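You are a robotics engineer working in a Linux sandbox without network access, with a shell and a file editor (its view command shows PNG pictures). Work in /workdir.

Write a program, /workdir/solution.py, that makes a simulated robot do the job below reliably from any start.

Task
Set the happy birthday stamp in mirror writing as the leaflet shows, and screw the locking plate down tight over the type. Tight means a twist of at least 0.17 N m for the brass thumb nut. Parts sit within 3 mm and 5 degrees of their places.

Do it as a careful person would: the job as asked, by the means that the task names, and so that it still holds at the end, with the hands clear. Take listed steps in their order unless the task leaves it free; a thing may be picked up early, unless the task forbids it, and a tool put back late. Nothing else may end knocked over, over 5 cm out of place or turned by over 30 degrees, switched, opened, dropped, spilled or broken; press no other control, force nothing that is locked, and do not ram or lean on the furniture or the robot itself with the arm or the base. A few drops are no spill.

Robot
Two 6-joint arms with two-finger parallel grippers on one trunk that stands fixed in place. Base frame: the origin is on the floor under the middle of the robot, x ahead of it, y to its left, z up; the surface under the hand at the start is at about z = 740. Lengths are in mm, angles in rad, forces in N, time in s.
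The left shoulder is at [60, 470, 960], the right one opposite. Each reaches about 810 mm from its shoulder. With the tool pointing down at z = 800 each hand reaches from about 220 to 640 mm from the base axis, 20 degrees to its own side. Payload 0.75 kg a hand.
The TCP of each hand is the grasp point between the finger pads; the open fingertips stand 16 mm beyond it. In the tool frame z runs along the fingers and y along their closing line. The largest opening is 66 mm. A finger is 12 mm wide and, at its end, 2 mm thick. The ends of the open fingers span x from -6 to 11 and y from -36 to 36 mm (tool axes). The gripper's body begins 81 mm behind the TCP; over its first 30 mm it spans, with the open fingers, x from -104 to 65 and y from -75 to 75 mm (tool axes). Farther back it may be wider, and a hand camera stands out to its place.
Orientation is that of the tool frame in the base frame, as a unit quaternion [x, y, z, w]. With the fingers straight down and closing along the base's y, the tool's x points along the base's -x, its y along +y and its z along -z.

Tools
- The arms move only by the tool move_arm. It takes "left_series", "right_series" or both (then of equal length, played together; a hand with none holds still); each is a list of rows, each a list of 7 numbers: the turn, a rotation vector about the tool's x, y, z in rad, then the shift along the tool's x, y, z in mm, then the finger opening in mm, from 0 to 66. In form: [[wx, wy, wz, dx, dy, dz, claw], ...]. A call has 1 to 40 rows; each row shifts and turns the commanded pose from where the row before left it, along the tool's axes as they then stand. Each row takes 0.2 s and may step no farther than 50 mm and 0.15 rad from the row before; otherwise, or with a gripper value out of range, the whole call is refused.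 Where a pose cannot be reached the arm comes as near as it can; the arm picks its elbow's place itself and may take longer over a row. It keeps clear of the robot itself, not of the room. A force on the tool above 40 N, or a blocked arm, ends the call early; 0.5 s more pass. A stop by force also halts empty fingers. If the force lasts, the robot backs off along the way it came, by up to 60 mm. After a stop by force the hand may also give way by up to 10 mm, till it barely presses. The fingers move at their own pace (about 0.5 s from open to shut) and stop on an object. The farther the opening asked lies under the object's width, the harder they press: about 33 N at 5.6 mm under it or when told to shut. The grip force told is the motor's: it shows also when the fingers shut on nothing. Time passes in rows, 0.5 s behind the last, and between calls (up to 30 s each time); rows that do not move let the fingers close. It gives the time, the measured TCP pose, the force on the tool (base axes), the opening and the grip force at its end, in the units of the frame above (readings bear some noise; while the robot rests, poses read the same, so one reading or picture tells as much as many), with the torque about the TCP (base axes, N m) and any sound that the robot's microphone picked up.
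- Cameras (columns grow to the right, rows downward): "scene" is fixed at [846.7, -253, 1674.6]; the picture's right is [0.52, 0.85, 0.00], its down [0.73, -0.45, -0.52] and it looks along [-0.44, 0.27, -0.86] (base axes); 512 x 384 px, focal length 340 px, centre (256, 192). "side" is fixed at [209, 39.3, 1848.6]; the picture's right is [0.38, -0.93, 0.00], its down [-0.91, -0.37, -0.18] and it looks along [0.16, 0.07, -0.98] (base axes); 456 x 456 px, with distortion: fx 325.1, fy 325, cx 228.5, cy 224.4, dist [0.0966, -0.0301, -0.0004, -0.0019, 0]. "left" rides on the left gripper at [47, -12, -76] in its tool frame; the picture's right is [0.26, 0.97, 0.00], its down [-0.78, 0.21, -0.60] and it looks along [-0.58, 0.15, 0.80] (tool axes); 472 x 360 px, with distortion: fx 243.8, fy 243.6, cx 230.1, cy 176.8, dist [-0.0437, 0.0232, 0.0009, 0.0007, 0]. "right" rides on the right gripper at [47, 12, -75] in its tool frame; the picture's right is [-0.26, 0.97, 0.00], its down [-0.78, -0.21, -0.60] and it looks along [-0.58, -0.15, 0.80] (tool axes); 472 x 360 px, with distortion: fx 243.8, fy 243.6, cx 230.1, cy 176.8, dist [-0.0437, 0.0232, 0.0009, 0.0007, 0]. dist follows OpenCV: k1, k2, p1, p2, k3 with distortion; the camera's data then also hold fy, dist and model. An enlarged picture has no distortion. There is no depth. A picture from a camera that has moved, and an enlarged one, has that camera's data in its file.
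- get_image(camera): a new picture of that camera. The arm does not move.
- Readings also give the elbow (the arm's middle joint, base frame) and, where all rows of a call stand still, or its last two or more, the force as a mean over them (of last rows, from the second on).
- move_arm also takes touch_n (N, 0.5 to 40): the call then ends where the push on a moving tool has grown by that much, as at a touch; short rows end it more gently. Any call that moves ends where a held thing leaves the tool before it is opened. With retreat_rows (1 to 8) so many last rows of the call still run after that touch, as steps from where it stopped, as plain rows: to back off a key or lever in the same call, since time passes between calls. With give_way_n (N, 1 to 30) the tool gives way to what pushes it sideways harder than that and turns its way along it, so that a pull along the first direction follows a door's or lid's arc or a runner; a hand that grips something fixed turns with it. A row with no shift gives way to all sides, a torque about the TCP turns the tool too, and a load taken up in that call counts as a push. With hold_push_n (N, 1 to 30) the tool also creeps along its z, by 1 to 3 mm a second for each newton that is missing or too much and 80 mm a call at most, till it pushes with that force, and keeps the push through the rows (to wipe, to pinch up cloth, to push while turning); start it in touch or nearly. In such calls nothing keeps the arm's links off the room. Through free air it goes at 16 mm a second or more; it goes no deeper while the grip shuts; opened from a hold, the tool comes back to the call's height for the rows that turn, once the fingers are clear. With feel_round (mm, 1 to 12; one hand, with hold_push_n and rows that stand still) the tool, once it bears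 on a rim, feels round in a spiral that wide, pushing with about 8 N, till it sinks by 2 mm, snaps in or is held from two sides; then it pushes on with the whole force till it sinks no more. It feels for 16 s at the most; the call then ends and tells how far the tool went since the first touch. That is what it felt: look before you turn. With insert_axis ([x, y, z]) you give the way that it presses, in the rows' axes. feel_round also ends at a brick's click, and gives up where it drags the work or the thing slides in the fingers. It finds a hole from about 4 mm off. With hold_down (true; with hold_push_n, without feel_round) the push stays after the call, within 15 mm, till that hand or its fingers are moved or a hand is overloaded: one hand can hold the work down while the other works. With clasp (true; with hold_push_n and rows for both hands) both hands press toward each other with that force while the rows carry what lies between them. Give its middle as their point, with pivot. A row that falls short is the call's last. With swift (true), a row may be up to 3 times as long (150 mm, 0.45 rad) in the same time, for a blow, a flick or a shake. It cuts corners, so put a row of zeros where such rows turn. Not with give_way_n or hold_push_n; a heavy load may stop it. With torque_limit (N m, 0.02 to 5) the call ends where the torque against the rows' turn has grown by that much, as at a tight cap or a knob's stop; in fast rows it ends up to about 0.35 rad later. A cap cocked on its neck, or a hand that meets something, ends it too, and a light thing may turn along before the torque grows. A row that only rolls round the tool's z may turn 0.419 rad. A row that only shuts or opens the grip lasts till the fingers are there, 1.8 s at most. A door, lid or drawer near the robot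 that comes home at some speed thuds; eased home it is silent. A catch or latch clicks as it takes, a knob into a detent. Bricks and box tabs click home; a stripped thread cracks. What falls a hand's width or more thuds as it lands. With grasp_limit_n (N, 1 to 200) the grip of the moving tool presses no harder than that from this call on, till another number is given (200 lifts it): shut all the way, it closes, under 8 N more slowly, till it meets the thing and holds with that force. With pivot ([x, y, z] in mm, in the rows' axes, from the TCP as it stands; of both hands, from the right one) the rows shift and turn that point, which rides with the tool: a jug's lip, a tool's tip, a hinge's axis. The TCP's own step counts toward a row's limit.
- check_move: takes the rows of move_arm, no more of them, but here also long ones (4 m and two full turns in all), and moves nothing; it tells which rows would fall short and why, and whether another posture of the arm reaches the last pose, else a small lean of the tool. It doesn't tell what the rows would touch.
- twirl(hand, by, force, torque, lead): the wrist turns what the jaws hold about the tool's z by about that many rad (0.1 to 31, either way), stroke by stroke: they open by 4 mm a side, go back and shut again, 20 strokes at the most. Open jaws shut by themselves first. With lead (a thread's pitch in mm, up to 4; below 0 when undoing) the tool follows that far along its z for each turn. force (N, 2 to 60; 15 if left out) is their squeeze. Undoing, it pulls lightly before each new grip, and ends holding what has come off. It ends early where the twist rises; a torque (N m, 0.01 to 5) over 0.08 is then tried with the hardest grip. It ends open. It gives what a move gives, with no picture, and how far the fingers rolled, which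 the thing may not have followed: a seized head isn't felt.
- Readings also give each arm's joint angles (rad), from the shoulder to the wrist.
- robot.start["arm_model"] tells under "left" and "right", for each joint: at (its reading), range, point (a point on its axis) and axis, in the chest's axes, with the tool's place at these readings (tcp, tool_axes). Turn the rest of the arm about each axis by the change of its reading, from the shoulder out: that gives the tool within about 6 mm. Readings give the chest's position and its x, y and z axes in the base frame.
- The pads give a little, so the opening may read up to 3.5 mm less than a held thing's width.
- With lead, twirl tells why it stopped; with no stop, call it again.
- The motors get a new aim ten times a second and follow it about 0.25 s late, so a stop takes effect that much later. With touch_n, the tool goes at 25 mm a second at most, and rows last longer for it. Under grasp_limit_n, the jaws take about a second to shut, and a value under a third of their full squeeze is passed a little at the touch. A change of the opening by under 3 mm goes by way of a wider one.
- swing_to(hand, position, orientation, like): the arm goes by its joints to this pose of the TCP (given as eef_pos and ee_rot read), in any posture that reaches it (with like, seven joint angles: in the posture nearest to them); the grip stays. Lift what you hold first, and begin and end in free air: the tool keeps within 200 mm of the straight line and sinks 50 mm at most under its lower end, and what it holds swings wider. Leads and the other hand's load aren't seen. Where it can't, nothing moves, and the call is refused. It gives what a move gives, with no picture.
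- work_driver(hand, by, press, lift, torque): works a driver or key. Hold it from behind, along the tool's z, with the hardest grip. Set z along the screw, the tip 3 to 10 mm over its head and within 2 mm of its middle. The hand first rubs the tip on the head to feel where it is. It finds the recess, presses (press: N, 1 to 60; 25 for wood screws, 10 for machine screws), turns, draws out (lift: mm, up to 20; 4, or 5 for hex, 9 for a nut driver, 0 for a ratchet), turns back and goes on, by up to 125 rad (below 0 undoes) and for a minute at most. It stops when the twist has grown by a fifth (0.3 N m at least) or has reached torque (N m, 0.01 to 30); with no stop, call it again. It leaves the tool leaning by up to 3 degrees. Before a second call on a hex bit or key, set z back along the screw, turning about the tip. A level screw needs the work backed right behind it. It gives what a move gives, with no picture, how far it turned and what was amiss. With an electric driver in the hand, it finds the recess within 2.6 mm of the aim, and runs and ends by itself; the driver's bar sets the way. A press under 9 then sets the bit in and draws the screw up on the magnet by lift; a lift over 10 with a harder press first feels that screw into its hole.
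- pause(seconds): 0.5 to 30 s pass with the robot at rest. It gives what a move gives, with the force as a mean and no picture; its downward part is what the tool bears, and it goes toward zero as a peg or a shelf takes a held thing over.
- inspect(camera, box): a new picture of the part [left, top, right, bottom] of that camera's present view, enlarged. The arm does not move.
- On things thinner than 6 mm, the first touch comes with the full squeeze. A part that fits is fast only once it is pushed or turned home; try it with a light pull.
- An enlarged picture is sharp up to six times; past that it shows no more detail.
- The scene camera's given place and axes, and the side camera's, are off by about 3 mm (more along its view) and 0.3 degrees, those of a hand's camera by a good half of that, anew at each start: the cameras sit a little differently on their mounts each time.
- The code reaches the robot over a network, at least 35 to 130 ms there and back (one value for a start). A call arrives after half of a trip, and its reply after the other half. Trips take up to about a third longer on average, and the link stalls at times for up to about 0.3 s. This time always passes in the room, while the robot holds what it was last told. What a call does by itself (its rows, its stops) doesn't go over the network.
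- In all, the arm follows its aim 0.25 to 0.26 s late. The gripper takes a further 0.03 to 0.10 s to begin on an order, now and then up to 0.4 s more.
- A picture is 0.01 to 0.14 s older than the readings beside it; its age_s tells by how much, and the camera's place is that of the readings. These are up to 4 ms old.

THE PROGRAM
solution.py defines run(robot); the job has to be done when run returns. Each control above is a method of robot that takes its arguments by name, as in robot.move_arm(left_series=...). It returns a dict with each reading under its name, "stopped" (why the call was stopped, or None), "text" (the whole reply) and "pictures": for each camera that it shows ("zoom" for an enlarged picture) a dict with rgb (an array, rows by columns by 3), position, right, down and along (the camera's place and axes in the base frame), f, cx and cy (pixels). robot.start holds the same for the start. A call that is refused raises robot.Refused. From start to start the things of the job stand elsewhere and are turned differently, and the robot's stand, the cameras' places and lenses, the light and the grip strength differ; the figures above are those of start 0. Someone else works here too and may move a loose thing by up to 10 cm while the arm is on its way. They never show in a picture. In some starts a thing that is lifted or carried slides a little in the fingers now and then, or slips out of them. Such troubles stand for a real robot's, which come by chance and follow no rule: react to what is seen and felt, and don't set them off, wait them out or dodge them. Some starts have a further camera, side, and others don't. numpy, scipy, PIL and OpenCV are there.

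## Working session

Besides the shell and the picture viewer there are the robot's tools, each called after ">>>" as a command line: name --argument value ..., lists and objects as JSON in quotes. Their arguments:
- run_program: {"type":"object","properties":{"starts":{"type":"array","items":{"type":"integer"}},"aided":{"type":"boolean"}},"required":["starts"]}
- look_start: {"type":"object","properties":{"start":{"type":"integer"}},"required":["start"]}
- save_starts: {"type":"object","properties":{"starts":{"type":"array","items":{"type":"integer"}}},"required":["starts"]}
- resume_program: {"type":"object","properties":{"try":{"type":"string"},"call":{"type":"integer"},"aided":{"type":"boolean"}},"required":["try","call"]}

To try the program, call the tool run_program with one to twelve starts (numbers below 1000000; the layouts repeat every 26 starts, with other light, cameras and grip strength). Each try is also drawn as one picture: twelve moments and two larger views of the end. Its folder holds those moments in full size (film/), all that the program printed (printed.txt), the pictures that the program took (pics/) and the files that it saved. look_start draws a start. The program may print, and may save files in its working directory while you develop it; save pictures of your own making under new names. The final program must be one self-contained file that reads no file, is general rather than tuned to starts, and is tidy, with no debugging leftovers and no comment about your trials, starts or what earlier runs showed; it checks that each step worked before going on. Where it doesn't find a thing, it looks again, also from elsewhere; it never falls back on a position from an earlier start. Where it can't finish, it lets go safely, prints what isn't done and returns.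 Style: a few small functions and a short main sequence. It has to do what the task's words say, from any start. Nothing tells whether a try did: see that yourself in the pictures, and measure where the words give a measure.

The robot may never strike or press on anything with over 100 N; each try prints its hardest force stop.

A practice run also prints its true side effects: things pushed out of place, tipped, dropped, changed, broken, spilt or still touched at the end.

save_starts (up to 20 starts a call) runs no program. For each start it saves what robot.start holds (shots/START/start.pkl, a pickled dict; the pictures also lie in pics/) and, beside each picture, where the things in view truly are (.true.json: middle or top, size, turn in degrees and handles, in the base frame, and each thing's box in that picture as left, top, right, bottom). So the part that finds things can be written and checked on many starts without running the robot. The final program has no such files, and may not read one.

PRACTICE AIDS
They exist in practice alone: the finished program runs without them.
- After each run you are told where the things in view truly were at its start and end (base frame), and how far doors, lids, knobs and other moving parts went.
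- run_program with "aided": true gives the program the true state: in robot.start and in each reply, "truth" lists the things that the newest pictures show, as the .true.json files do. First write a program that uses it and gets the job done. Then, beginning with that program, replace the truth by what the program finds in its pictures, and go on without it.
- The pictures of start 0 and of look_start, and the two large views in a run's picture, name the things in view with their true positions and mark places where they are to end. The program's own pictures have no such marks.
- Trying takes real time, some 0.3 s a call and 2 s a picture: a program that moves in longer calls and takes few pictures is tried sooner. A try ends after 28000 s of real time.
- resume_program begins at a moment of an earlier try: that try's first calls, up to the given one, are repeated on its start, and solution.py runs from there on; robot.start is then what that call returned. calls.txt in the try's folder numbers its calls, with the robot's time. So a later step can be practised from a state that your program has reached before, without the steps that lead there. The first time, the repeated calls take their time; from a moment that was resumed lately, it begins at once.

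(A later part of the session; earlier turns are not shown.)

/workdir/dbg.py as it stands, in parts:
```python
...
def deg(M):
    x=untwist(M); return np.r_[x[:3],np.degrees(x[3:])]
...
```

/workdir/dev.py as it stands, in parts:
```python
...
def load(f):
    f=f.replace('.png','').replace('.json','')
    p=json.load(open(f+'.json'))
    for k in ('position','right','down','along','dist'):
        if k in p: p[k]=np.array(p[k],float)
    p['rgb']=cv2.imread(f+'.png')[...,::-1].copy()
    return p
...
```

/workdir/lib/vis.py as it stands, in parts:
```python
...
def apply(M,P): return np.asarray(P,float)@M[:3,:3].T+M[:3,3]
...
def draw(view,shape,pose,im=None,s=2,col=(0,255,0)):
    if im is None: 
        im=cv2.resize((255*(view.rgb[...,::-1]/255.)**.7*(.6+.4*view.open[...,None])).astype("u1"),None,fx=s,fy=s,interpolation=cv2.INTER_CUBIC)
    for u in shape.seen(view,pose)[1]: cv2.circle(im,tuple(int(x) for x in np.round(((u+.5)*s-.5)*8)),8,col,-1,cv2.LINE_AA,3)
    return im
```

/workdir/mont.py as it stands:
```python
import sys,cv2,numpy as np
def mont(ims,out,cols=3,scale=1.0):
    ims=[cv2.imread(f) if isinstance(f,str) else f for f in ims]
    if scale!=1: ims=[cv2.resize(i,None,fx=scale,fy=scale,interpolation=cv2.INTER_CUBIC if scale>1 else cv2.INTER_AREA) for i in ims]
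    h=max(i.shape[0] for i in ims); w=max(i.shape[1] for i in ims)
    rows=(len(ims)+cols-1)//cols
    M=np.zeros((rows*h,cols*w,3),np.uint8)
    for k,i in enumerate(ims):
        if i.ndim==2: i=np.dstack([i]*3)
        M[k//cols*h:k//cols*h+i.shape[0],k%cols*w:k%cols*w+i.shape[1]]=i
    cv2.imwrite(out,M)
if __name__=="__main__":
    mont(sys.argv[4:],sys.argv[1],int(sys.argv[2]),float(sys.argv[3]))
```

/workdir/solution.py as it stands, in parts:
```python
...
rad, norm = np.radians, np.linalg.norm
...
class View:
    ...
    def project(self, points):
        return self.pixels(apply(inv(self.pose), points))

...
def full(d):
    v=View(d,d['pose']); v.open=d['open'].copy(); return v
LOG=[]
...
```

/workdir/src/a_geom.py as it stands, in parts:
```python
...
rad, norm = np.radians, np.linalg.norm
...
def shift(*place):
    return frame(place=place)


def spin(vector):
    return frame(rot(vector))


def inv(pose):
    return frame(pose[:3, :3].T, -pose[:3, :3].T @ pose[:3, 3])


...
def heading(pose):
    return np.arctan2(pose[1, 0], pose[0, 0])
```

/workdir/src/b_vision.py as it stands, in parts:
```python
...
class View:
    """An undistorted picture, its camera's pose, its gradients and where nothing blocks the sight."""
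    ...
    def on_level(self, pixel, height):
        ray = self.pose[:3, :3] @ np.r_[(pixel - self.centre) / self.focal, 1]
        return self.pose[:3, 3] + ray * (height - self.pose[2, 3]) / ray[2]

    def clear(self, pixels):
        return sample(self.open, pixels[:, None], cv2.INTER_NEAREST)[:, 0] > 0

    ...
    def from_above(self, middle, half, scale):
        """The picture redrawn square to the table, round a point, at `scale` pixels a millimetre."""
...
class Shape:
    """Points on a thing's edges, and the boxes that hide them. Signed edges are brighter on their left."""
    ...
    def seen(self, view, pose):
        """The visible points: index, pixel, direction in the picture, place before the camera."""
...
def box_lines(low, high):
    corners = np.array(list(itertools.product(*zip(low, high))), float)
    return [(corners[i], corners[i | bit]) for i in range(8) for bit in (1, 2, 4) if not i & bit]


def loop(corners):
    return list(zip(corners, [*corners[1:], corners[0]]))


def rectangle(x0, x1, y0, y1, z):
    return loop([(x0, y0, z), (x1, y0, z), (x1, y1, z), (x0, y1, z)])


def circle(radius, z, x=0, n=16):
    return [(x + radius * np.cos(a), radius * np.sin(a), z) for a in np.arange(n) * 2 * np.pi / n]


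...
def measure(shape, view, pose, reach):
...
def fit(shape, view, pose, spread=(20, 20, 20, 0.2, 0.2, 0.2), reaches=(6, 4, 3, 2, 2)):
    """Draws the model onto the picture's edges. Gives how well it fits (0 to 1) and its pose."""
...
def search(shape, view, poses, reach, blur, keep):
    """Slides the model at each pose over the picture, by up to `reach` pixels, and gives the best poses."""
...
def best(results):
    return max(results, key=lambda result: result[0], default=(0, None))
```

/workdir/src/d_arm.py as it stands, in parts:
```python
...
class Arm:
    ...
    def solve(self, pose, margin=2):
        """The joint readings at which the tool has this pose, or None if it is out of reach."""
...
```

>>> run_program --starts '[26,29,36,38,41,42]'

```text
start 26: the program ran to its end; ended at 168 s after 104 calls; force stops 0; side effects: none; picture: runs/016_start26/film.png
truly, at the start (base frame, mm): greeting stamp holder middle [410.0, -15.0, 768.0], turned -90.0 degrees; leaf type middle [345.0, 86.0, 766.0], turned -137.0 degrees; flower type middle [418.0, 324.0, 766.0], turned 56.0 degrees; letter h type middle [508.0, 321.0, 766.0], turned 2.0 degrees; letter a type middle [450.0, 377.0, 757.0], turned 92.0 degrees; letter p type middle [286.0, -76.0, 766.0], turned 42.0 degrees; letter p type middle [339.0, -137.0, 766.0], turned 25.0 degrees; letter y type middle [323.0, -293.0, 766.0], turned -84.0 degrees; flower type middle [400.0, 162.0, 766.0], turned 42.0 degrees; leaf type middle [628.0, 224.0, 755.0], turned -82.0 degrees; letter b type middle [504.0, -262.0, 766.0], turned 144.0 degrees; letter i type middle [481.0, -119.0, 766.0], turned -117.0 degrees; letter r type middle [250.0, 247.0, 757.0], turned 103.0 degrees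; letter t type middle [497.0, 137.0, 766.0], turned 172.0 degrees; letter h type middle [281.0, -127.0, 766.0], turned 63.0 degrees; letter d type middle [284.0, 67.0, 766.0], turned 171.0 degrees
truly, at the end (base frame, mm): greeting stamp holder middle [410.0, -15.0, 768.0], turned -90.0 degrees; leaf type middle [345.0, 86.0, 766.0], turned -137.0 degrees; flower type middle [418.0, 324.0, 766.0], turned 56.0 degrees; letter h type middle [508.0, 321.0, 766.0], turned 2.0 degrees; letter a type middle [450.0, 377.0, 757.0], turned 92.0 degrees; letter p type middle [286.0, -76.0, 766.0], turned 42.0 degrees; letter p type middle [339.0, -137.0, 766.0], turned 25.0 degrees; letter y type middle [323.0, -293.0, 766.0], turned -84.0 degrees; flower type middle [400.0, 162.0, 766.0], turned 42.0 degrees; leaf type middle [628.0, 224.0, 755.0], turned -82.0 degrees; letter b type middle [504.0, -262.0, 766.0], turned 144.0 degrees; letter i type middle [481.0, -119.0, 766.0], turned -117.0 degrees; letter r type middle [250.0, 247.0, 757.0], turned 103.0 degrees; letter t type middle [497.0, 137.0, 766.0], turned 172.0 degrees; letter h type middle [281.0, -127.0, 766.0], turned 63.0 degrees; letter d type middle [284.0, 67.0, 766.0], turned 171.0 degrees
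fixed [0.27 0.67] [409.85 -16.91 -90.15]
cal [0.69 0.71 0.75 0.66 0.69 0.67 0.71 0.72 0.76 0.64 0.71 0.7 ] [413.7  -15.47 -90.  ] 23.835304524
res [array([0.4 , 0.45, 0.23, 0.9 , 0.41, 0.47])]
[-27.   4.  -1.  57.  -3. -43.] [-0.52 -0.89  0.03]
[  1.   8.  -6.   3. -19. -95.] [-0.18 -2.58  0.63]

start 29: the program ran to its end; ended at 160 s after 104 calls; force stops 0; side effects: none; picture: runs/016_start29/film.png
truly, at the start (base frame, mm): greeting stamp holder middle [460.0, 35.0, 768.0], turned -90.0 degrees; leaf type middle [552.0, 221.0, 766.0], turned 177.0 degrees; flower type middle [546.0, 335.0, 766.0], turned -180.0 degrees; letter h type middle [376.0, 148.0, 766.0], turned -53.0 degrees; letter a type middle [360.0, 435.0, 757.0], turned 30.0 degrees; letter p type middle [502.0, -206.0, 766.0], turned -110.0 degrees; letter p type middle [304.0, 186.0, 757.0], turned -25.0 degrees; letter y type middle [470.0, -297.0, 766.0], turned -168.0 degrees; flower type middle [642.0, 289.0, 766.0], turned -138.0 degrees; leaf type middle [365.0, 30.0, 766.0], turned -25.0 degrees; letter b type middle [299.0, -228.0, 757.0], turned -51.0 degrees; letter i type middle [434.0, -162.0, 766.0], turned -40.0 degrees; letter r type middle [559.0, 283.0, 766.0], turned 61.0 degrees; letter t type middle [518.0, -250.0, 766.0], turned 24.0 degrees; letter h type middle [403.0, -345.0, 757.0], turned -26.0 degrees; letter d type middle [478.0, 214.0, 766.0], turned -9.0 degrees
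truly, at the end (base frame, mm): greeting stamp holder middle [460.0, 35.0, 768.0], turned -90.0 degrees; leaf type middle [552.0, 221.0, 766.0], turned 177.0 degrees; flower type middle [546.0, 335.0, 766.0], turned -180.0 degrees; letter h type middle [376.0, 148.0, 766.0], turned -53.0 degrees; letter a type middle [360.0, 435.0, 757.0], turned 30.0 degrees; letter p type middle [502.0, -206.0, 766.0], turned -110.0 degrees; letter p type middle [304.0, 186.0, 757.0], turned -25.0 degrees; letter y type middle [470.0, -297.0, 766.0], turned -168.0 degrees; flower type middle [642.0, 289.0, 766.0], turned -138.0 degrees; leaf type middle [365.0, 30.0, 766.0], turned -25.0 degrees; letter b type middle [299.0, -228.0, 757.0], turned -51.0 degrees; letter i type middle [434.0, -162.0, 766.0], turned -40.0 degrees; letter r type middle [559.0, 283.0, 766.0], turned 61.0 degrees; letter t type middle [518.0, -250.0, 766.0], turned 24.0 degrees; letter h type middle [403.0, -345.0, 757.0], turned -26.0 degrees; letter d type middle [478.0, 214.0, 766.0], turned -9.0 degrees
fixed [0.71 0.62] [465.87  38.13 -89.76]
cal [0.69 0.73 0.76 0.64 0.74 0.68 0.71 0.73 0.73 0.65 0.71 0.71] [456.57  34.52 -89.88] 22.038959153
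res [array([0.37, 0.47, 0.36, 0.65, 0.54, 0.26])]
[  8.   4.   1. -19.  12.  -0.] [-1.49  1.8   1.28]
[ 25.  16. -17. -65.  21.  33.] [ 0.18  2.12 -0.3 ]

start 36: the program ran to its end; ended at 162 s after 104 calls; force stops 0; side effects: none; picture: runs/016_start36/film.png
truly, at the start (base frame, mm): greeting stamp holder middle [460.0, -15.0, 768.0], turned -90.0 degrees; leaf type middle [554.0, 359.0, 757.0], turned 5.0 degrees; flower type middle [602.0, 175.0, 766.0], turned -86.0 degrees; letter h type middle [629.0, 278.0, 766.0], turned -125.0 degrees; letter a type middle [470.0, 155.0, 766.0], turned -32.0 degrees; letter p type middle [434.0, -225.0, 766.0], turned 56.0 degrees; letter p type middle [564.0, 196.0, 766.0], turned -105.0 degrees; letter y type middle [359.0, -71.0, 766.0], turned -29.0 degrees; flower type middle [342.0, 359.0, 749.0], turned 178.0 degrees; leaf type middle [321.0, 375.0, 757.0], turned -120.0 degrees; letter b type middle [351.0, -121.0, 766.0], turned -88.0 degrees; letter i type middle [392.0, 71.0, 766.0], turned -10.0 degrees; letter r type middle [642.0, 204.0, 766.0], turned 3.0 degrees; letter t type middle [368.0, -387.0, 747.0], turned -29.0 degrees; letter h type middle [628.0, -208.0, 766.0], turned 16.0 degrees; letter d type middle [447.0, 368.0, 757.0], turned 148.0 degrees
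truly, at the end (base frame, mm): greeting stamp holder middle [460.0, -15.0, 768.0], turned -90.0 degrees; leaf type middle [554.0, 359.0, 757.0], turned 5.0 degrees; flower type middle [602.0, 175.0, 766.0], turned -86.0 degrees; letter h type middle [629.0, 278.0, 766.0], turned -125.0 degrees; letter a type middle [470.0, 155.0, 766.0], turned -32.0 degrees; letter p type middle [434.0, -225.0, 766.0], turned 56.0 degrees; letter p type middle [564.0, 196.0, 766.0], turned -105.0 degrees; letter y type middle [359.0, -71.0, 766.0], turned -29.0 degrees; flower type middle [342.0, 359.0, 749.0], turned 178.0 degrees; leaf type middle [321.0, 375.0, 757.0], turned -120.0 degrees; letter b type middle [351.0, -121.0, 766.0], turned -88.0 degrees; letter i type middle [392.0, 71.0, 766.0], turned -10.0 degrees; letter r type middle [642.0, 204.0, 766.0], turned 3.0 degrees; letter t type middle [368.0, -387.0, 747.0], turned -29.0 degrees; letter h type middle [628.0, -208.0, 766.0], turned 16.0 degrees; letter d type middle [447.0, 368.0, 757.0], turned 148.0 degrees
fixed [0.7  0.72] [457.81  -9.23 -89.72]
cal [0.7  0.71 0.72 0.62 0.72 0.67 0.73 0.75 0.74 0.63 0.77 0.7 ] [464.57 -16.69 -90.51] 21.819348404
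res [array([0.6 , 0.62, 0.43, 0.79, 0.62, 0.46])]
[-19.   0.  -5.  28.   8.   1.] [-0.81  2.48 -1.17]
[  4.   4.   1.   0. -38.  -0.] [-1.06  0.11  0.54]

start 38: the program ran to its end; ended at 178 s after 105 calls; force stops 0; side effects: none; picture: runs/016_start38/film.png
truly, at the start (base frame, mm): greeting stamp holder middle [416.0, -36.0, 768.0], turned -40.0 degrees; leaf type middle [335.0, 193.0, 766.0], turned 137.0 degrees; flower type middle [382.0, 170.0, 766.0], turned -16.0 degrees; letter h type middle [583.0, 297.0, 766.0], turned -108.0 degrees; letter a type middle [420.0, 317.0, 766.0], turned -71.0 degrees; letter p type middle [606.0, -235.0, 766.0], turned 129.0 degrees; letter p type middle [506.0, 320.0, 766.0], turned 100.0 degrees; letter y type middle [627.0, -180.0, 766.0], turned -152.0 degrees; flower type middle [629.0, 249.0, 766.0], turned 162.0 degrees; leaf type middle [586.0, 143.0, 766.0], turned -154.0 degrees; letter b type middle [332.0, -258.0, 766.0], turned 147.0 degrees; letter i type middle [394.0, -193.0, 766.0], turned 74.0 degrees; letter r type middle [633.0, 158.0, 766.0], turned 79.0 degrees; letter t type middle [496.0, -337.0, 766.0], turned -145.0 degrees; letter h type middle [517.0, -277.0, 766.0], turned 99.0 degrees; letter d type middle [557.0, 337.0, 757.0], turned 112.0 degrees
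truly, at the end (base frame, mm): greeting stamp holder middle [416.0, -36.0, 768.0], turned -40.0 degrees; leaf type middle [335.0, 193.0, 766.0], turned 137.0 degrees; flower type middle [382.0, 170.0, 766.0], turned -16.0 degrees; letter h type middle [583.0, 297.0, 766.0], turned -108.0 degrees; letter a type middle [420.0, 317.0, 766.0], turned -71.0 degrees; letter p type middle [606.0, -235.0, 766.0], turned 129.0 degrees; letter p type middle [506.0, 320.0, 766.0], turned 100.0 degrees; letter y type middle [627.0, -180.0, 766.0], turned -152.0 degrees; flower type middle [629.0, 249.0, 766.0], turned 162.0 degrees; leaf type middle [586.0, 143.0, 766.0], turned -154.0 degrees; letter b type middle [332.0, -258.0, 766.0], turned 147.0 degrees; letter i type middle [394.0, -193.0, 766.0], turned 74.0 degrees; letter r type middle [633.0, 158.0, 766.0], turned 79.0 degrees; letter t type middle [496.0, -337.0, 766.0], turned -145.0 degrees; letter h type middle [517.0, -277.0, 766.0], turned 99.0 degrees; letter d type middle [557.0, 337.0, 757.0], turned 112.0 degrees
fixed [0.71 0.65] [410.03 -39.61 -39.93]
cal [0.64 0.66 0.6  0.63 0.72 0.64 0.65 0.7  0.73 0.67 0.69 0.66] [418.5  -39.38 -40.42] 27.853668187
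res [array([0.47, 0.67, 0.56, 0.81, 0.7 , 0.38])]
[-37.  -3.   7.  69.  12.  20.] [-1.29  1.11  1.03]
[ 16.  11.  -0. -23. -54.  -1.] [-0.45  0.41  1.43]

start 41: the program ran to its end; ended at 164 s after 104 calls; force stops 0; side effects: none; picture: runs/016_start41/film.png
truly, at the start (base frame, mm): greeting stamp holder middle [482.0, 100.0, 768.0], turned 88.0 degrees; leaf type middle [380.0, 319.0, 766.0], turned 57.0 degrees; flower type middle [347.0, 197.0, 766.0], turned 89.0 degrees; letter h type middle [300.0, 71.0, 757.0], turned -144.0 degrees; letter a type middle [391.0, 204.0, 766.0], turned -114.0 degrees; letter p type middle [363.0, -74.0, 766.0], turned -115.0 degrees; letter p type middle [617.0, 354.0, 757.0], turned -73.0 degrees; letter y type middle [632.0, -197.0, 766.0], turned -125.0 degrees; flower type middle [365.0, 104.0, 766.0], turned -69.0 degrees; leaf type middle [532.0, 402.0, 757.0], turned 153.0 degrees; letter b type middle [615.0, -273.0, 766.0], turned -11.0 degrees; letter i type middle [430.0, -351.0, 766.0], turned 71.0 degrees; letter r type middle [403.0, 396.0, 757.0], turned 15.0 degrees; letter t type middle [304.0, -82.0, 757.0], turned -165.0 degrees; letter h type middle [571.0, -326.0, 766.0], turned -92.0 degrees; letter d type middle [558.0, 203.0, 766.0], turned 76.0 degrees
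truly, at the end (base frame, mm): greeting stamp holder middle [482.0, 100.0, 768.0], turned 88.0 degrees; leaf type middle [380.0, 319.0, 766.0], turned 57.0 degrees; flower type middle [347.0, 197.0, 766.0], turned 89.0 degrees; letter h type middle [300.0, 71.0, 757.0], turned -144.0 degrees; letter a type middle [391.0, 204.0, 766.0], turned -114.0 degrees; letter p type middle [363.0, -74.0, 766.0], turned -115.0 degrees; letter p type middle [617.0, 354.0, 757.0], turned -73.0 degrees; letter y type middle [632.0, -197.0, 766.0], turned -125.0 degrees; flower type middle [365.0, 104.0, 766.0], turned -69.0 degrees; leaf type middle [532.0, 402.0, 757.0], turned 153.0 degrees; letter b type middle [615.0, -273.0, 766.0], turned -11.0 degrees; letter i type middle [430.0, -351.0, 766.0], turned 71.0 degrees; letter r type middle [403.0, 396.0, 757.0], turned 15.0 degrees; letter t type middle [304.0, -82.0, 757.0], turned -165.0 degrees; letter h type middle [571.0, -326.0, 766.0], turned -92.0 degrees; letter d type middle [558.0, 203.0, 766.0], turned 76.0 degrees
fixed [0.77 0.71] [484.3  103.62  87.89]
cal [0.76 0.75 0.76 0.72 0.78 0.72 0.73 0.77 0.71 0.66 0.76 0.74] [483.86  98.77  88.57] 20.720359702
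res [array([0.45, 0.33, 0.69, 0.67, 0.56, 0.35])]
[  4.  11.  -7. -20.  -7. -17.] [-1.45  1.56  0.74]
[  4.  -5.   0.  -5. -10.   6.] [ 1.9  -0.23  1.18]

start 42: the program ran to its end; ended at 167 s after 104 calls; force stops 0; side effects: none; picture: runs/016_start42/film.png
truly, at the start (base frame, mm): greeting stamp holder middle [410.0, -15.0, 768.0], turned -90.0 degrees; leaf type middle [253.0, 103.0, 747.0], turned 42.0 degrees; flower type middle [248.0, 44.0, 747.0], turned -165.0 degrees; letter h type middle [381.0, 363.0, 757.0], turned 37.0 degrees; letter a type middle [372.0, 178.0, 766.0], turned -57.0 degrees; letter p type middle [525.0, -309.0, 766.0], turned -74.0 degrees; letter p type middle [484.0, -54.0, 766.0], turned 5.0 degrees; letter y type middle [263.0, -225.0, 757.0], turned -105.0 degrees; flower type middle [527.0, 186.0, 766.0], turned -101.0 degrees; leaf type middle [284.0, -31.0, 766.0], turned -35.0 degrees; letter b type middle [332.0, -81.0, 766.0], turned 19.0 degrees; letter i type middle [441.0, -257.0, 766.0], turned 84.0 degrees; letter r type middle [390.0, 249.0, 766.0], turned -10.0 degrees; letter t type middle [526.0, -254.0, 766.0], turned -154.0 degrees; letter h type middle [484.0, -217.0, 766.0], turned -119.0 degrees; letter d type middle [452.0, 204.0, 766.0], turned -80.0 degrees
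truly, at the end (base frame, mm): greeting stamp holder middle [410.0, -15.0, 768.0], turned -90.0 degrees; leaf type middle [253.0, 103.0, 747.0], turned 42.0 degrees; flower type middle [248.0, 44.0, 747.0], turned -165.0 degrees; letter h type middle [381.0, 363.0, 757.0], turned 37.0 degrees; letter a type middle [372.0, 178.0, 766.0], turned -57.0 degrees; letter p type middle [525.0, -309.0, 766.0], turned -74.0 degrees; letter p type middle [484.0, -54.0, 766.0], turned 5.0 degrees; letter y type middle [263.0, -225.0, 757.0], turned -105.0 degrees; flower type middle [527.0, 186.0, 766.0], turned -101.0 degrees; leaf type middle [284.0, -31.0, 766.0], turned -35.0 degrees; letter b type middle [332.0, -81.0, 766.0], turned 19.0 degrees; letter i type middle [441.0, -257.0, 766.0], turned 84.0 degrees; letter r type middle [390.0, 249.0, 766.0], turned -10.0 degrees; letter t type middle [526.0, -254.0, 766.0], turned -154.0 degrees; letter h type middle [484.0, -217.0, 766.0], turned -119.0 degrees; letter d type middle [452.0, 204.0, 766.0], turned -80.0 degrees
fixed [0.75 0.72] [413.18 -15.63 -90.07]
cal [0.69 0.72 0.73 0.65 0.69 0.65 0.62 0.65 0.67 0.54 0.66 0.61] [414.74 -12.66 -89.57] 21.645211818
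res [array([0.43, 0.27, 0.47, 0.71, 0.67, 0.56])]
[ 19.   6.  -1. -28. -49.  21.] [ 1.1  -1.12  0.59]
[ -4.   8. -12.  -2.   3.  -5.] [ 1.62 -0.54  0.77]
```

```bash
cd /workdir
cat > off.py <<'E'
from solution import *
from mont import mont
import glob,json
RUNS={1:'runs/014_start1',**{s:f'runs/016_start{s}' for s in(26,29,36,38,41,42)}}
def truth(s):
    T={}
    for f in glob.glob(f'shots/{s%26}/pics/*.true.json'):
        for t in json.load(open(f))['things']: T[t['name'],tuple(t['centre'])]=t
    return [t for t in T.values() if 'holder' not in t['name']]
def data(s):
    H,L=pickle.load(open(RUNS[s]+'/data.pkl','rb')); return H,[full(l[1]) for l in L if l[0]=='survey']
def crop(v,u,r=45,s=1):
    im=cv2.getRectSubPix(v.rgb[...,::-1].copy(),(2*r,2*r),(float(u[0]),float(u[1])))
    return cv2.resize(im,None,fx=s,fy=s,interpolation=cv2.INTER_CUBIC)
E
cat > an13.py <<'E'
from off import *
def spots(view,scale):
    gx,gy=view.gx,view.gy
    xx,xy,yy=(gx*gx).sum(2),(gx*gy).sum(2),(gy*gy).sum(2)
    m=np.sqrt(xx+yy); sharp=np.maximum(m-cv2.GaussianBlur(m,(0,0),2.5),0)
    w=view.open*sharp**2/(sharp**2+.012**2)/(xx+yy+1e-9)
    xx,xy,yy=(cv2.GaussianBlur(w*t,(0,0),6.5*scale) for t in(xx,xy,yy))
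    c=(xx+yy)/2-np.hypot((xx-yy)/2,xy)
    k=2*int(8*scale)+1
    r,col=np.nonzero((c==cv2.dilate(c,np.ones((k,k))))&(c>.008))
    return np.c_[col,r],c[r,col]
if __name__=='__main__':
  ims=[]
  for s in RUNS:
    H,V=data(s); T=truth(s); bestc=np.zeros(len(T)); n=0; dist=[]
    for v in V:
        U,c=spots(v,2); n+=(c>.015).sum()
        for i,t in enumerate(T):
            u=v.project(np.array(t['centre']))
            if len(U) and (u>30).all() and (u<v.size-30).all():
                d=norm(U-u,axis=1)
                if d.min()<40: bestc[i]=max(bestc[i],c[d.argmin()]); dist.append(d.min())
        for u in U:
            p=v.rgb[max(u[1]-25,0):u[1]+25,max(u[0]-25,0):u[0]+25].astype(float)+1
            if ((p[...,2]/p[...,0]<.33)&(p[...,1]/p[...,0]>.6)).mean()>.1 and (u>35).all() and (u<v.size-35).all(): ims.append(crop(v,u,45,2))
    print(s,n,np.sort(bestc*100).round(1),np.percentile(dist,[50,90,100]))
  mont(ims[:50],'v/a.png',10)
E
python an13.py
```

```text
1 453 [10.4 12.2 12.2 12.3 12.5 13.  13.1 13.3 13.5 13.6 13.9 14.1 14.5 14.8 15. ] [18.34 31.56 35.83]
26 315 [10.2 10.4 10.8 12.6 12.7 13.5 13.6 13.7 14.2 14.3 14.5 14.7 14.7 15.  15.2] [12.47 16.96 18.79]
29 410 [13.3 13.3 13.4 13.5 13.6 13.7 13.8 14.1 14.3 14.4 14.8 14.8 15.5 15.9 16.2] [ 7.73 12.55 15.21]
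36 423 [ 9.3 10.2 12.4 12.9 13.1 13.2 13.5 13.6 14.2 14.3 14.3 14.8 14.9 15.5 15.8] [14.23 20.65 23.31]
38 365 [12.1 12.5 12.6 13.3 13.3 13.6 13.8 14.1 14.1 14.3 14.3 14.6 15.8 15.9 17.3] [13.18 20.15 24.9 ]
41 463 [10.8 12.2 12.4 13.1 13.2 13.8 13.9 14.3 14.6 14.6 14.8 14.8 15.  15.3 15.8] [ 9.66 18.45 25.82]
42 337 [ 7.4  9.4 12.6 12.7 13.3 13.7 14.  14.2 14.2 14.5 14.6 15.  15.3 15.4 16.5] [20.61 30.5  36.  ]
```

View /workdir/v/a.png

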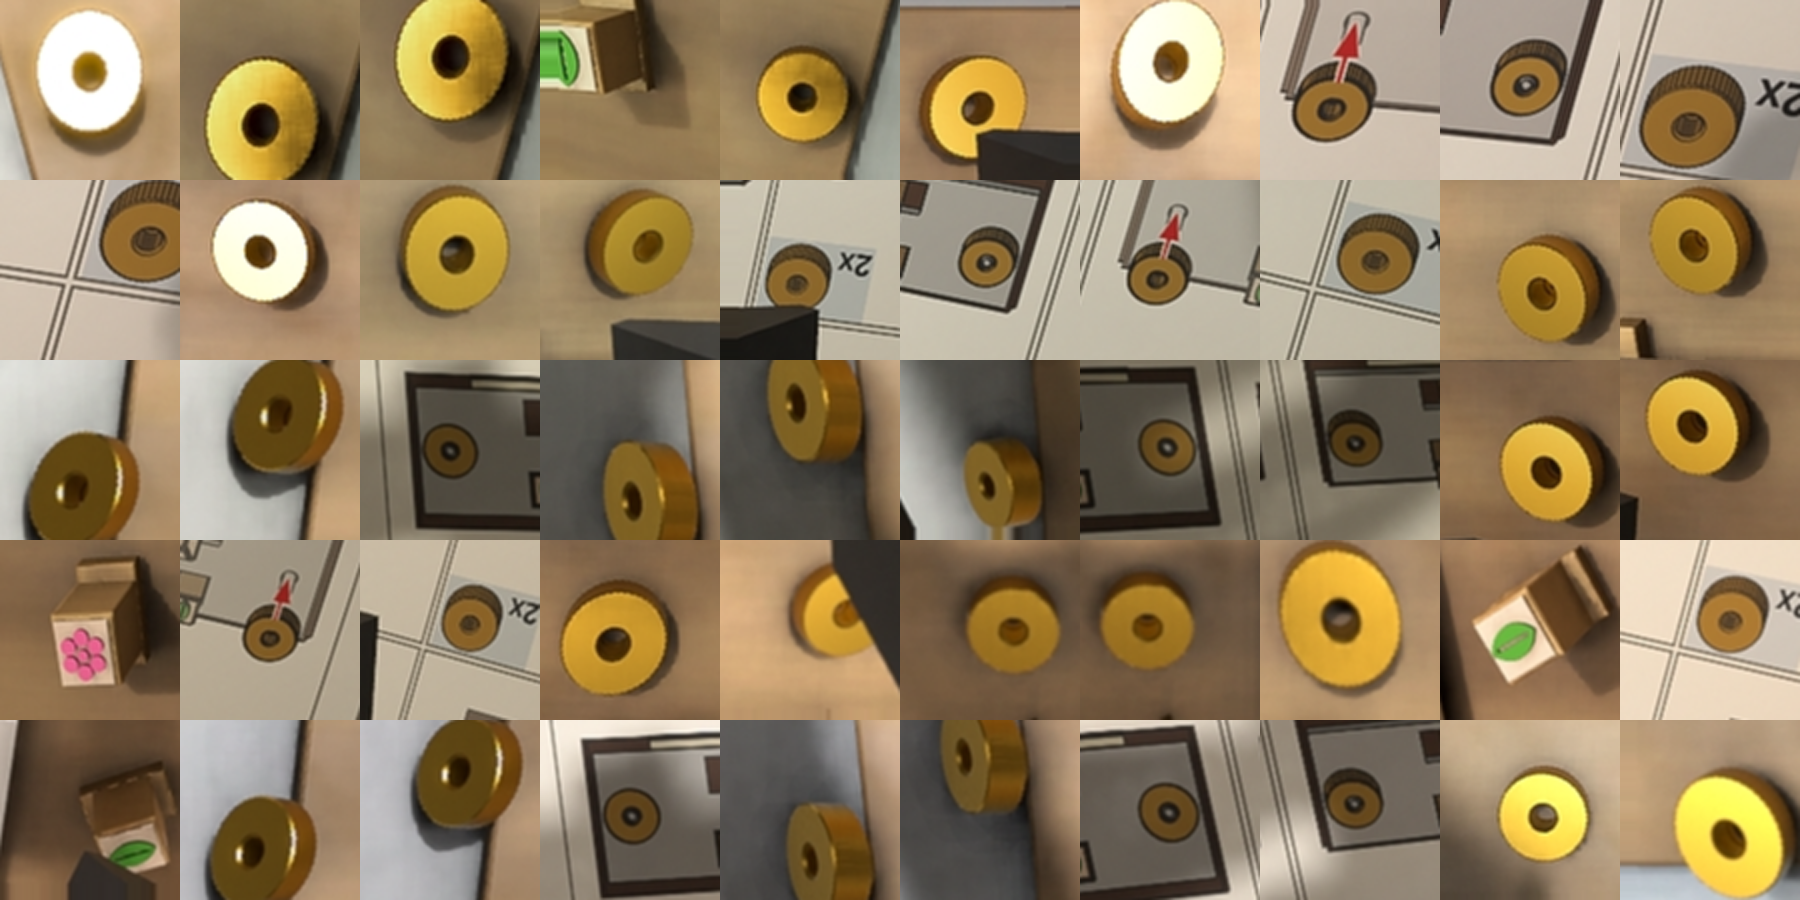

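```bash
cd /workdir; cat > an14.py <<'E'
from off import *
def refine(make,p,V,poses,spread,free,it=6,reach=(5,4,3)):
    for _ in range(it):
        S=make(p); N=np.diag(np.where(free,.05,1e5)); b=np.zeros(len(p)); sc=[]
        dP=np.array([(make(p+1e-4*e).points-S.points)/1e-4 for e in np.eye(len(p))])
        for n,v in enumerate(V):
            s,poses[n]=fit(S,v,poses[n],spread,reach); sc.append(s)
            Jm,d,q,k=measure(S,v,poses[n],reach[-1]+1); w=q/(1+(d/1.2)**2)
            A=np.c_[Jm,np.einsum('mk,pmk->mp',Jm[:,:3],dP[:,k])]; Hh=(A.T*w)@A; g=(A.T*w)@d
            Hi=np.linalg.inv(Hh[:6,:6]+np.diag(1/np.array(spread)**2)); N+=Hh[6:,6:]-Hh[6:,:6]@Hi@Hh[:6,6:]; b+=g[6:]-Hh[6:,:6]@Hi@g[:6]
        p=p+np.linalg.solve(N,b)
    print(p,np.round(sc,2)); return p
def nut(p):
    R,t,r=p
    return Shape(loop(circle(R,t,n=40))+loop(circle(R,0,n=40))+loop(circle(r,t,n=14)),[[(-R*np.cos(a),-R*np.sin(a),0),(R*np.cos(a),R*np.sin(a),t)] for a in rad([15,30,45,60,75])],3)
if __name__=='__main__':
  D=[d for d in pickle.load(open('runs/009_start52/data.pkl','rb')) if d[1][0]=='nut']
  V=[View(d[4],d[3]) for d in D]; p=np.array([13,10,3.5]); 
  poses=[search(nut(p),v,[shift(d[1][1],d[1][2],749)],150,4,1)[0] for d,v in zip(D,V)]
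  poses=[shift(*(v.on_level(v.project(apply(q,Z*10)),759)-Z*10)) for q,v in zip(poses,V)]
  p=refine(nut,p,V,poses,(5,5,.01,.01,.01,.001),[1,1,1],8,(10,8,5)); print([q[:3,3] for q in poses])
  ims=[draw(v,[(nut(p),q)]) for v,q in zip(V,poses)][:3]
  H,L=pickle.load(open(RUNS[1]+'/data.pkl','rb')); C=[full(l[1]) for l in L if l[0]=='cal']
  _,V=data(1)
  ims+=[cv2.resize(i,None,fx=1,fy=1) for i in(draw(V[31],[]),draw(V[28],[]),draw(V[13],[]))]
  mont(ims,'v/a.png',3,1.3)
E
python an14.py
```

```text
[12.64 10.58  3.5 ] [0.8  0.71 0.8  0.77 0.71 0.73]
[array([344.81, -71.82, 749.  ]), array([348.32, -69.55, 749.  ]), array([346.51, -72.31, 749.  ]), array([302.87, -32.51, 749.  ]), array([306.49, -30.4 , 749.  ]), array([304.9 , -33.33, 749.  ])]
```

View /workdir/v/a.png

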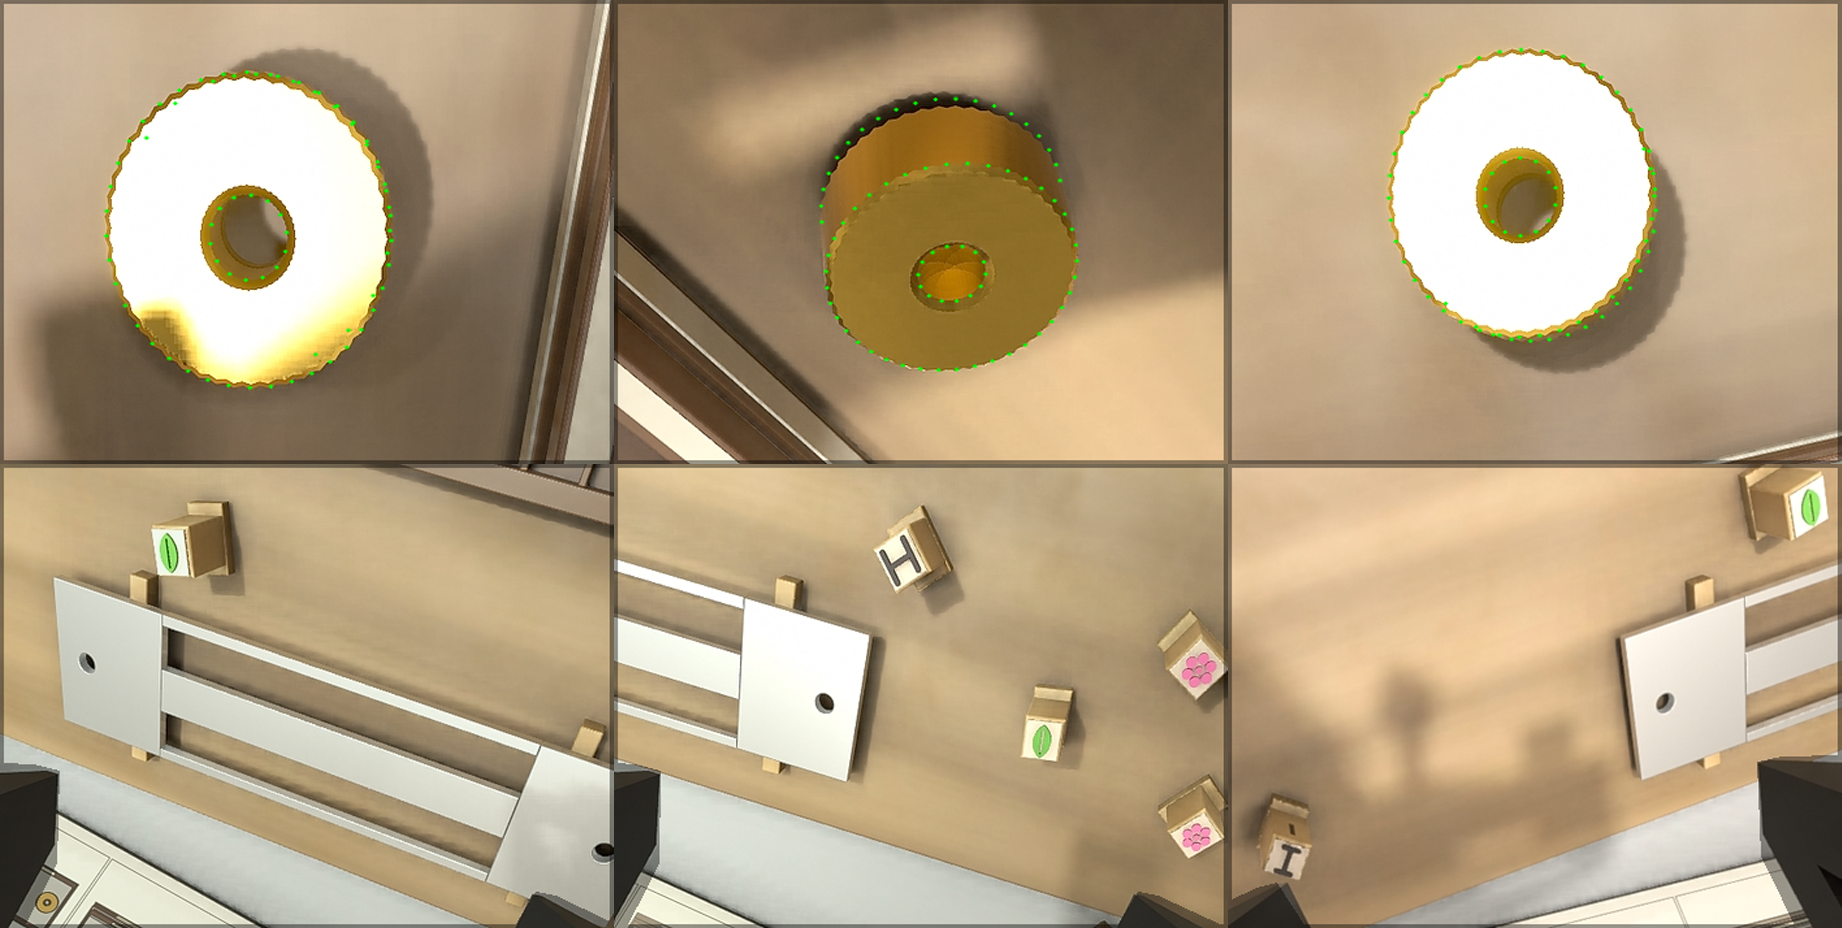

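```bash
cd /workdir; cat > an15.py <<'E'
from an14 import *
def plate(p):
    L,W,t,sx,s0,s1,hx,r=p
    lines=box_lines((-L,-W,-t),(L,W,0))
    for sg in(1,-1):
        lines+=box_lines((-sx,sg*s0,-t),(sx,sg*s1,0))+loop(circle(r,0,sg*hx,8))
    B=[[(-L,-W,-t),(-sx,W,0)],[(sx,-W,-t),(L,W,0)],[(-L,-s0,-t),(L,s0,0)],[(-L,s1,-t),(L,W,0)],[(-L,-W,-t),(L,-s1,0)]]
    return Shape([l for l in lines if l[0][2]==l[1][2]],B,4)
p=np.array([126,29.25,4,76,8.8,25.2,112,4.3]); S=plate(p); VV=[];PP=[]
for s in RUNS:
    H,L=pickle.load(open(RUNS[s]+'/data.pkl','rb')); f=[]
    for l in L:
        if l[0]=='fixed':
            v=full(l[1]); m=np.array([520,20,765.]); ab=v.from_above(m,280,.8)
            f.append(best(fit(S,v,q,(5,5,3,.01,.01,.05),(4,3,2)) for q in search(S,ab,[shift(*m)@spin(Z*a) for a in rad(np.arange(0,180,2.5))],130,2.9,4)))
    P=best(f)[1]; out=[]
    for l in L:
        if l[0] in('cal','survey'):
            v=full(l[1]); k,u,_,_=S.seen(v,P)
            if len(k) and v.clear(u).mean()>.5:
                sc,q=best(fit(S,v,q) for q in search(S,v,[shift(0,0,dz)@P@spin(Z*a) for a in(-.02,0,.02) for dz in(-8,0,8)],30,3,3))
                if sc>.4: VV.append(v); PP.append(q); out.append(deg(q)[[0,1,2,5]])
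    print(s,np.array([x[0] for x in f]),deg(H)[[0,1,5]],np.median(out,0),len(out))
p=refine(plate,p,VV,PP,(5,5,5,.02,.02,.02),[1,1,1,1,1,1,0,1],6); print(np.median([q[2,3] for q in PP]))
mont([draw(v,[(plate(p),q)]) for v,q in list(zip(VV,PP))[::4]][:6],'v/a.png',3,1.2)
E
python an15.py
```

```text
1 [0.88 0.78] [516.66  36.47 -89.16] [644.86  38.22 761.55  90.65] 8
26 [0.38 0.91] [413.7  -15.47 -90.  ] [542.82 -15.2  762.54  89.98] 9
29 [0.68 0.8 ] [456.57  34.52 -89.88] [587.24  33.39 761.51  90.12] 9
36 [0.76 0.78] [464.57 -16.69 -90.51] [589.58 -14.36 761.73  89.67] 10
38 [0.66 0.78] [418.5  -39.38 -40.42] [591.16 -19.61 758.95  89.53] 4
41 [0.73 0.71] [483.86  98.77  88.57] [594.8  -15.9  759.14  90.04] 5
42 [0.76 0.75] [414.74 -12.66 -89.57] [545.66 -12.63 760.61  90.41] 10
[126.06  29.04   4.29  76.16   8.64  24.87 112.     3.81] [0.84 0.78 0.83 0.78 0.89 0.86 0.86 0.9  0.89 0.86 0.89 0.88 0.87 0.88 0.85 0.81 0.82 0.86 0.82 0.83 0.86 0.89 0.87 0.88 0.87 0.87 0.87 0.81 0.85 0.86 0.89 0.87 0.88 0.86 0.82 0.88 0.76 0.84 0.85
 0.87 0.83 0.84 0.84 0.79 0.83 0.9  0.84 0.88 0.89 0.77 0.77 0.84 0.77 0.82 0.75]
761.1493531879797
```

View /workdir/v/a.png

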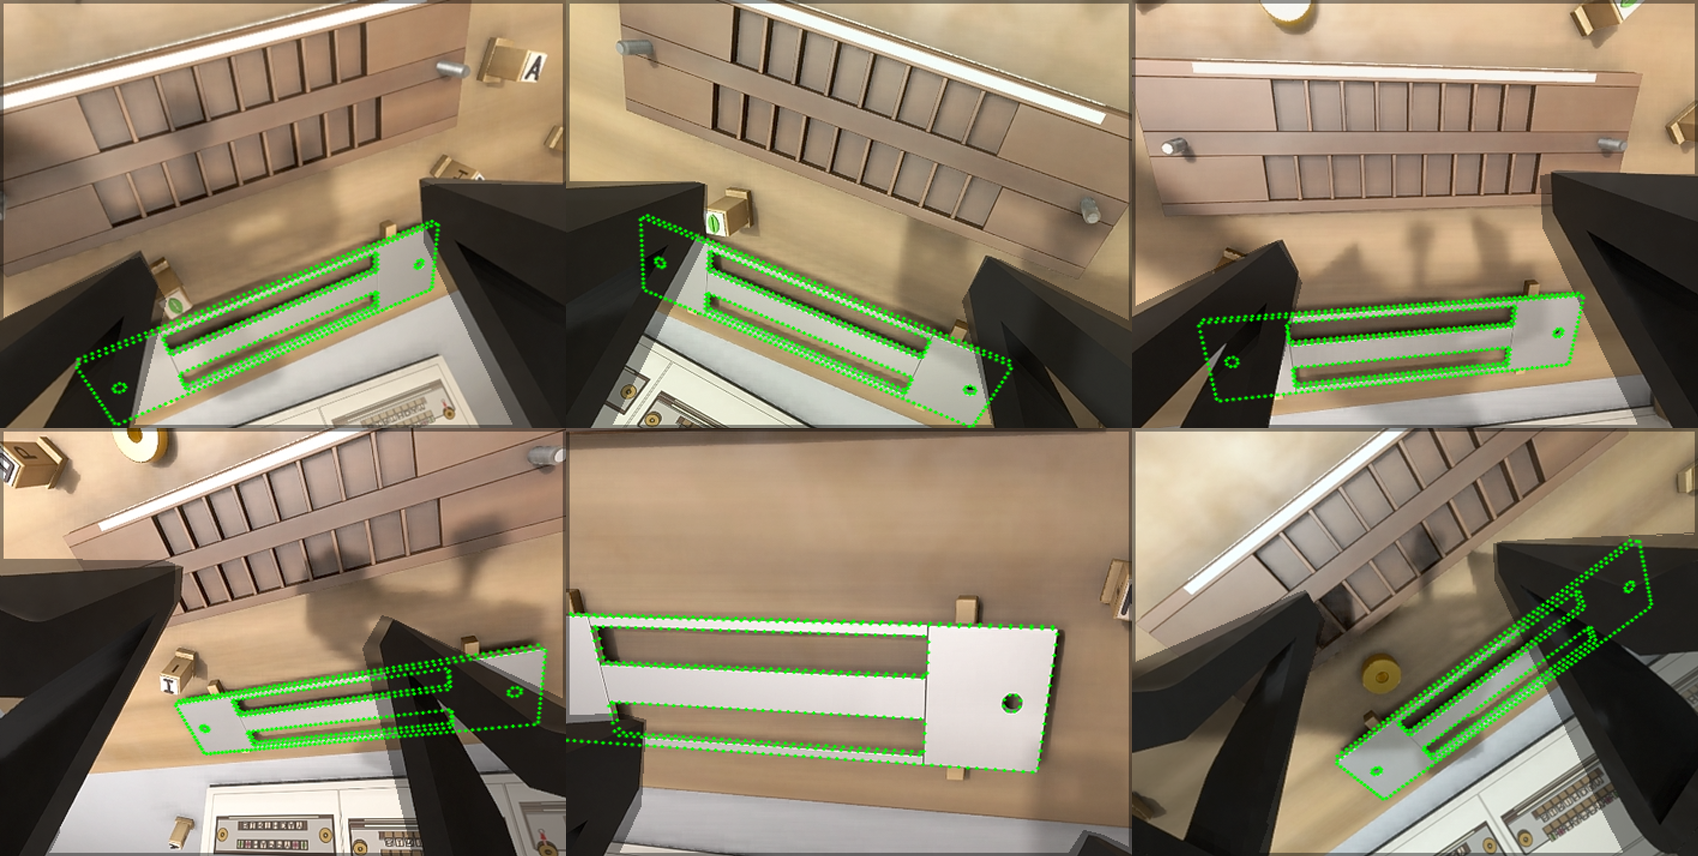

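```bash
cd /workdir
cat > an16.py <<'E'
from an14 import *
def holder(p):
    pitch,a,y0,y1,L,W,sx,s0,s1,sz=p
    return Shape(rectangle(-L,L,-W,W,16)[1:],[[(-128,-35,0),(128,35,15.9)]],3,rectangle(-sx,sx,-s1,-s0,16+sz)+[(q,r) for n,sg in((9,1),(8,-1)) for i in range(n) for x in[((n-1)/2-i)*pitch] for r,q in rectangle(x-a,x+a,*sorted((sg*y0,sg*y1)),16)])
VV=[];PP=[]
for s in(26,29,36,38,41):
    H,L=pickle.load(open(RUNS[s]+'/data.pkl','rb'))
    for l in L:
        if l[0]=='cal': VV.append(full(l[1])); PP.append(l[2][1])
p=np.array([16.8,7.4,5.6,28.4,128,35,100,30.5,34.5,.3])
p=refine(holder,p,VV,PP,(5,5,5,.02,.02,.02),[0,1,1,1,1,1,1,1,1,1],5,(3,2))
print(np.mean([deg(spin(-Z*heading(q))@q)[2:5] for q in PP],0))
E
python an16.py | cut -c1-150
```

```text
[ 16.8    7.67   5.17  28.34 126.95  34.57  99.22  29.8   34.01   0.62] [0.87 0.86 0.87 0.85 0.87 0.8  0.87 0.86 0.85 0.84 0.84 0.86 0.83 0.83 0.81 0.
 0.75 0.8  0.74 0.87 0.88 0.79 0.82 0.85 0.82 0.82 0.77 0.74 0.84 0.82 0.81 0.88 0.86 0.81 0.82 0.89 0.85]
[750.27   0.18  -0.09]
```

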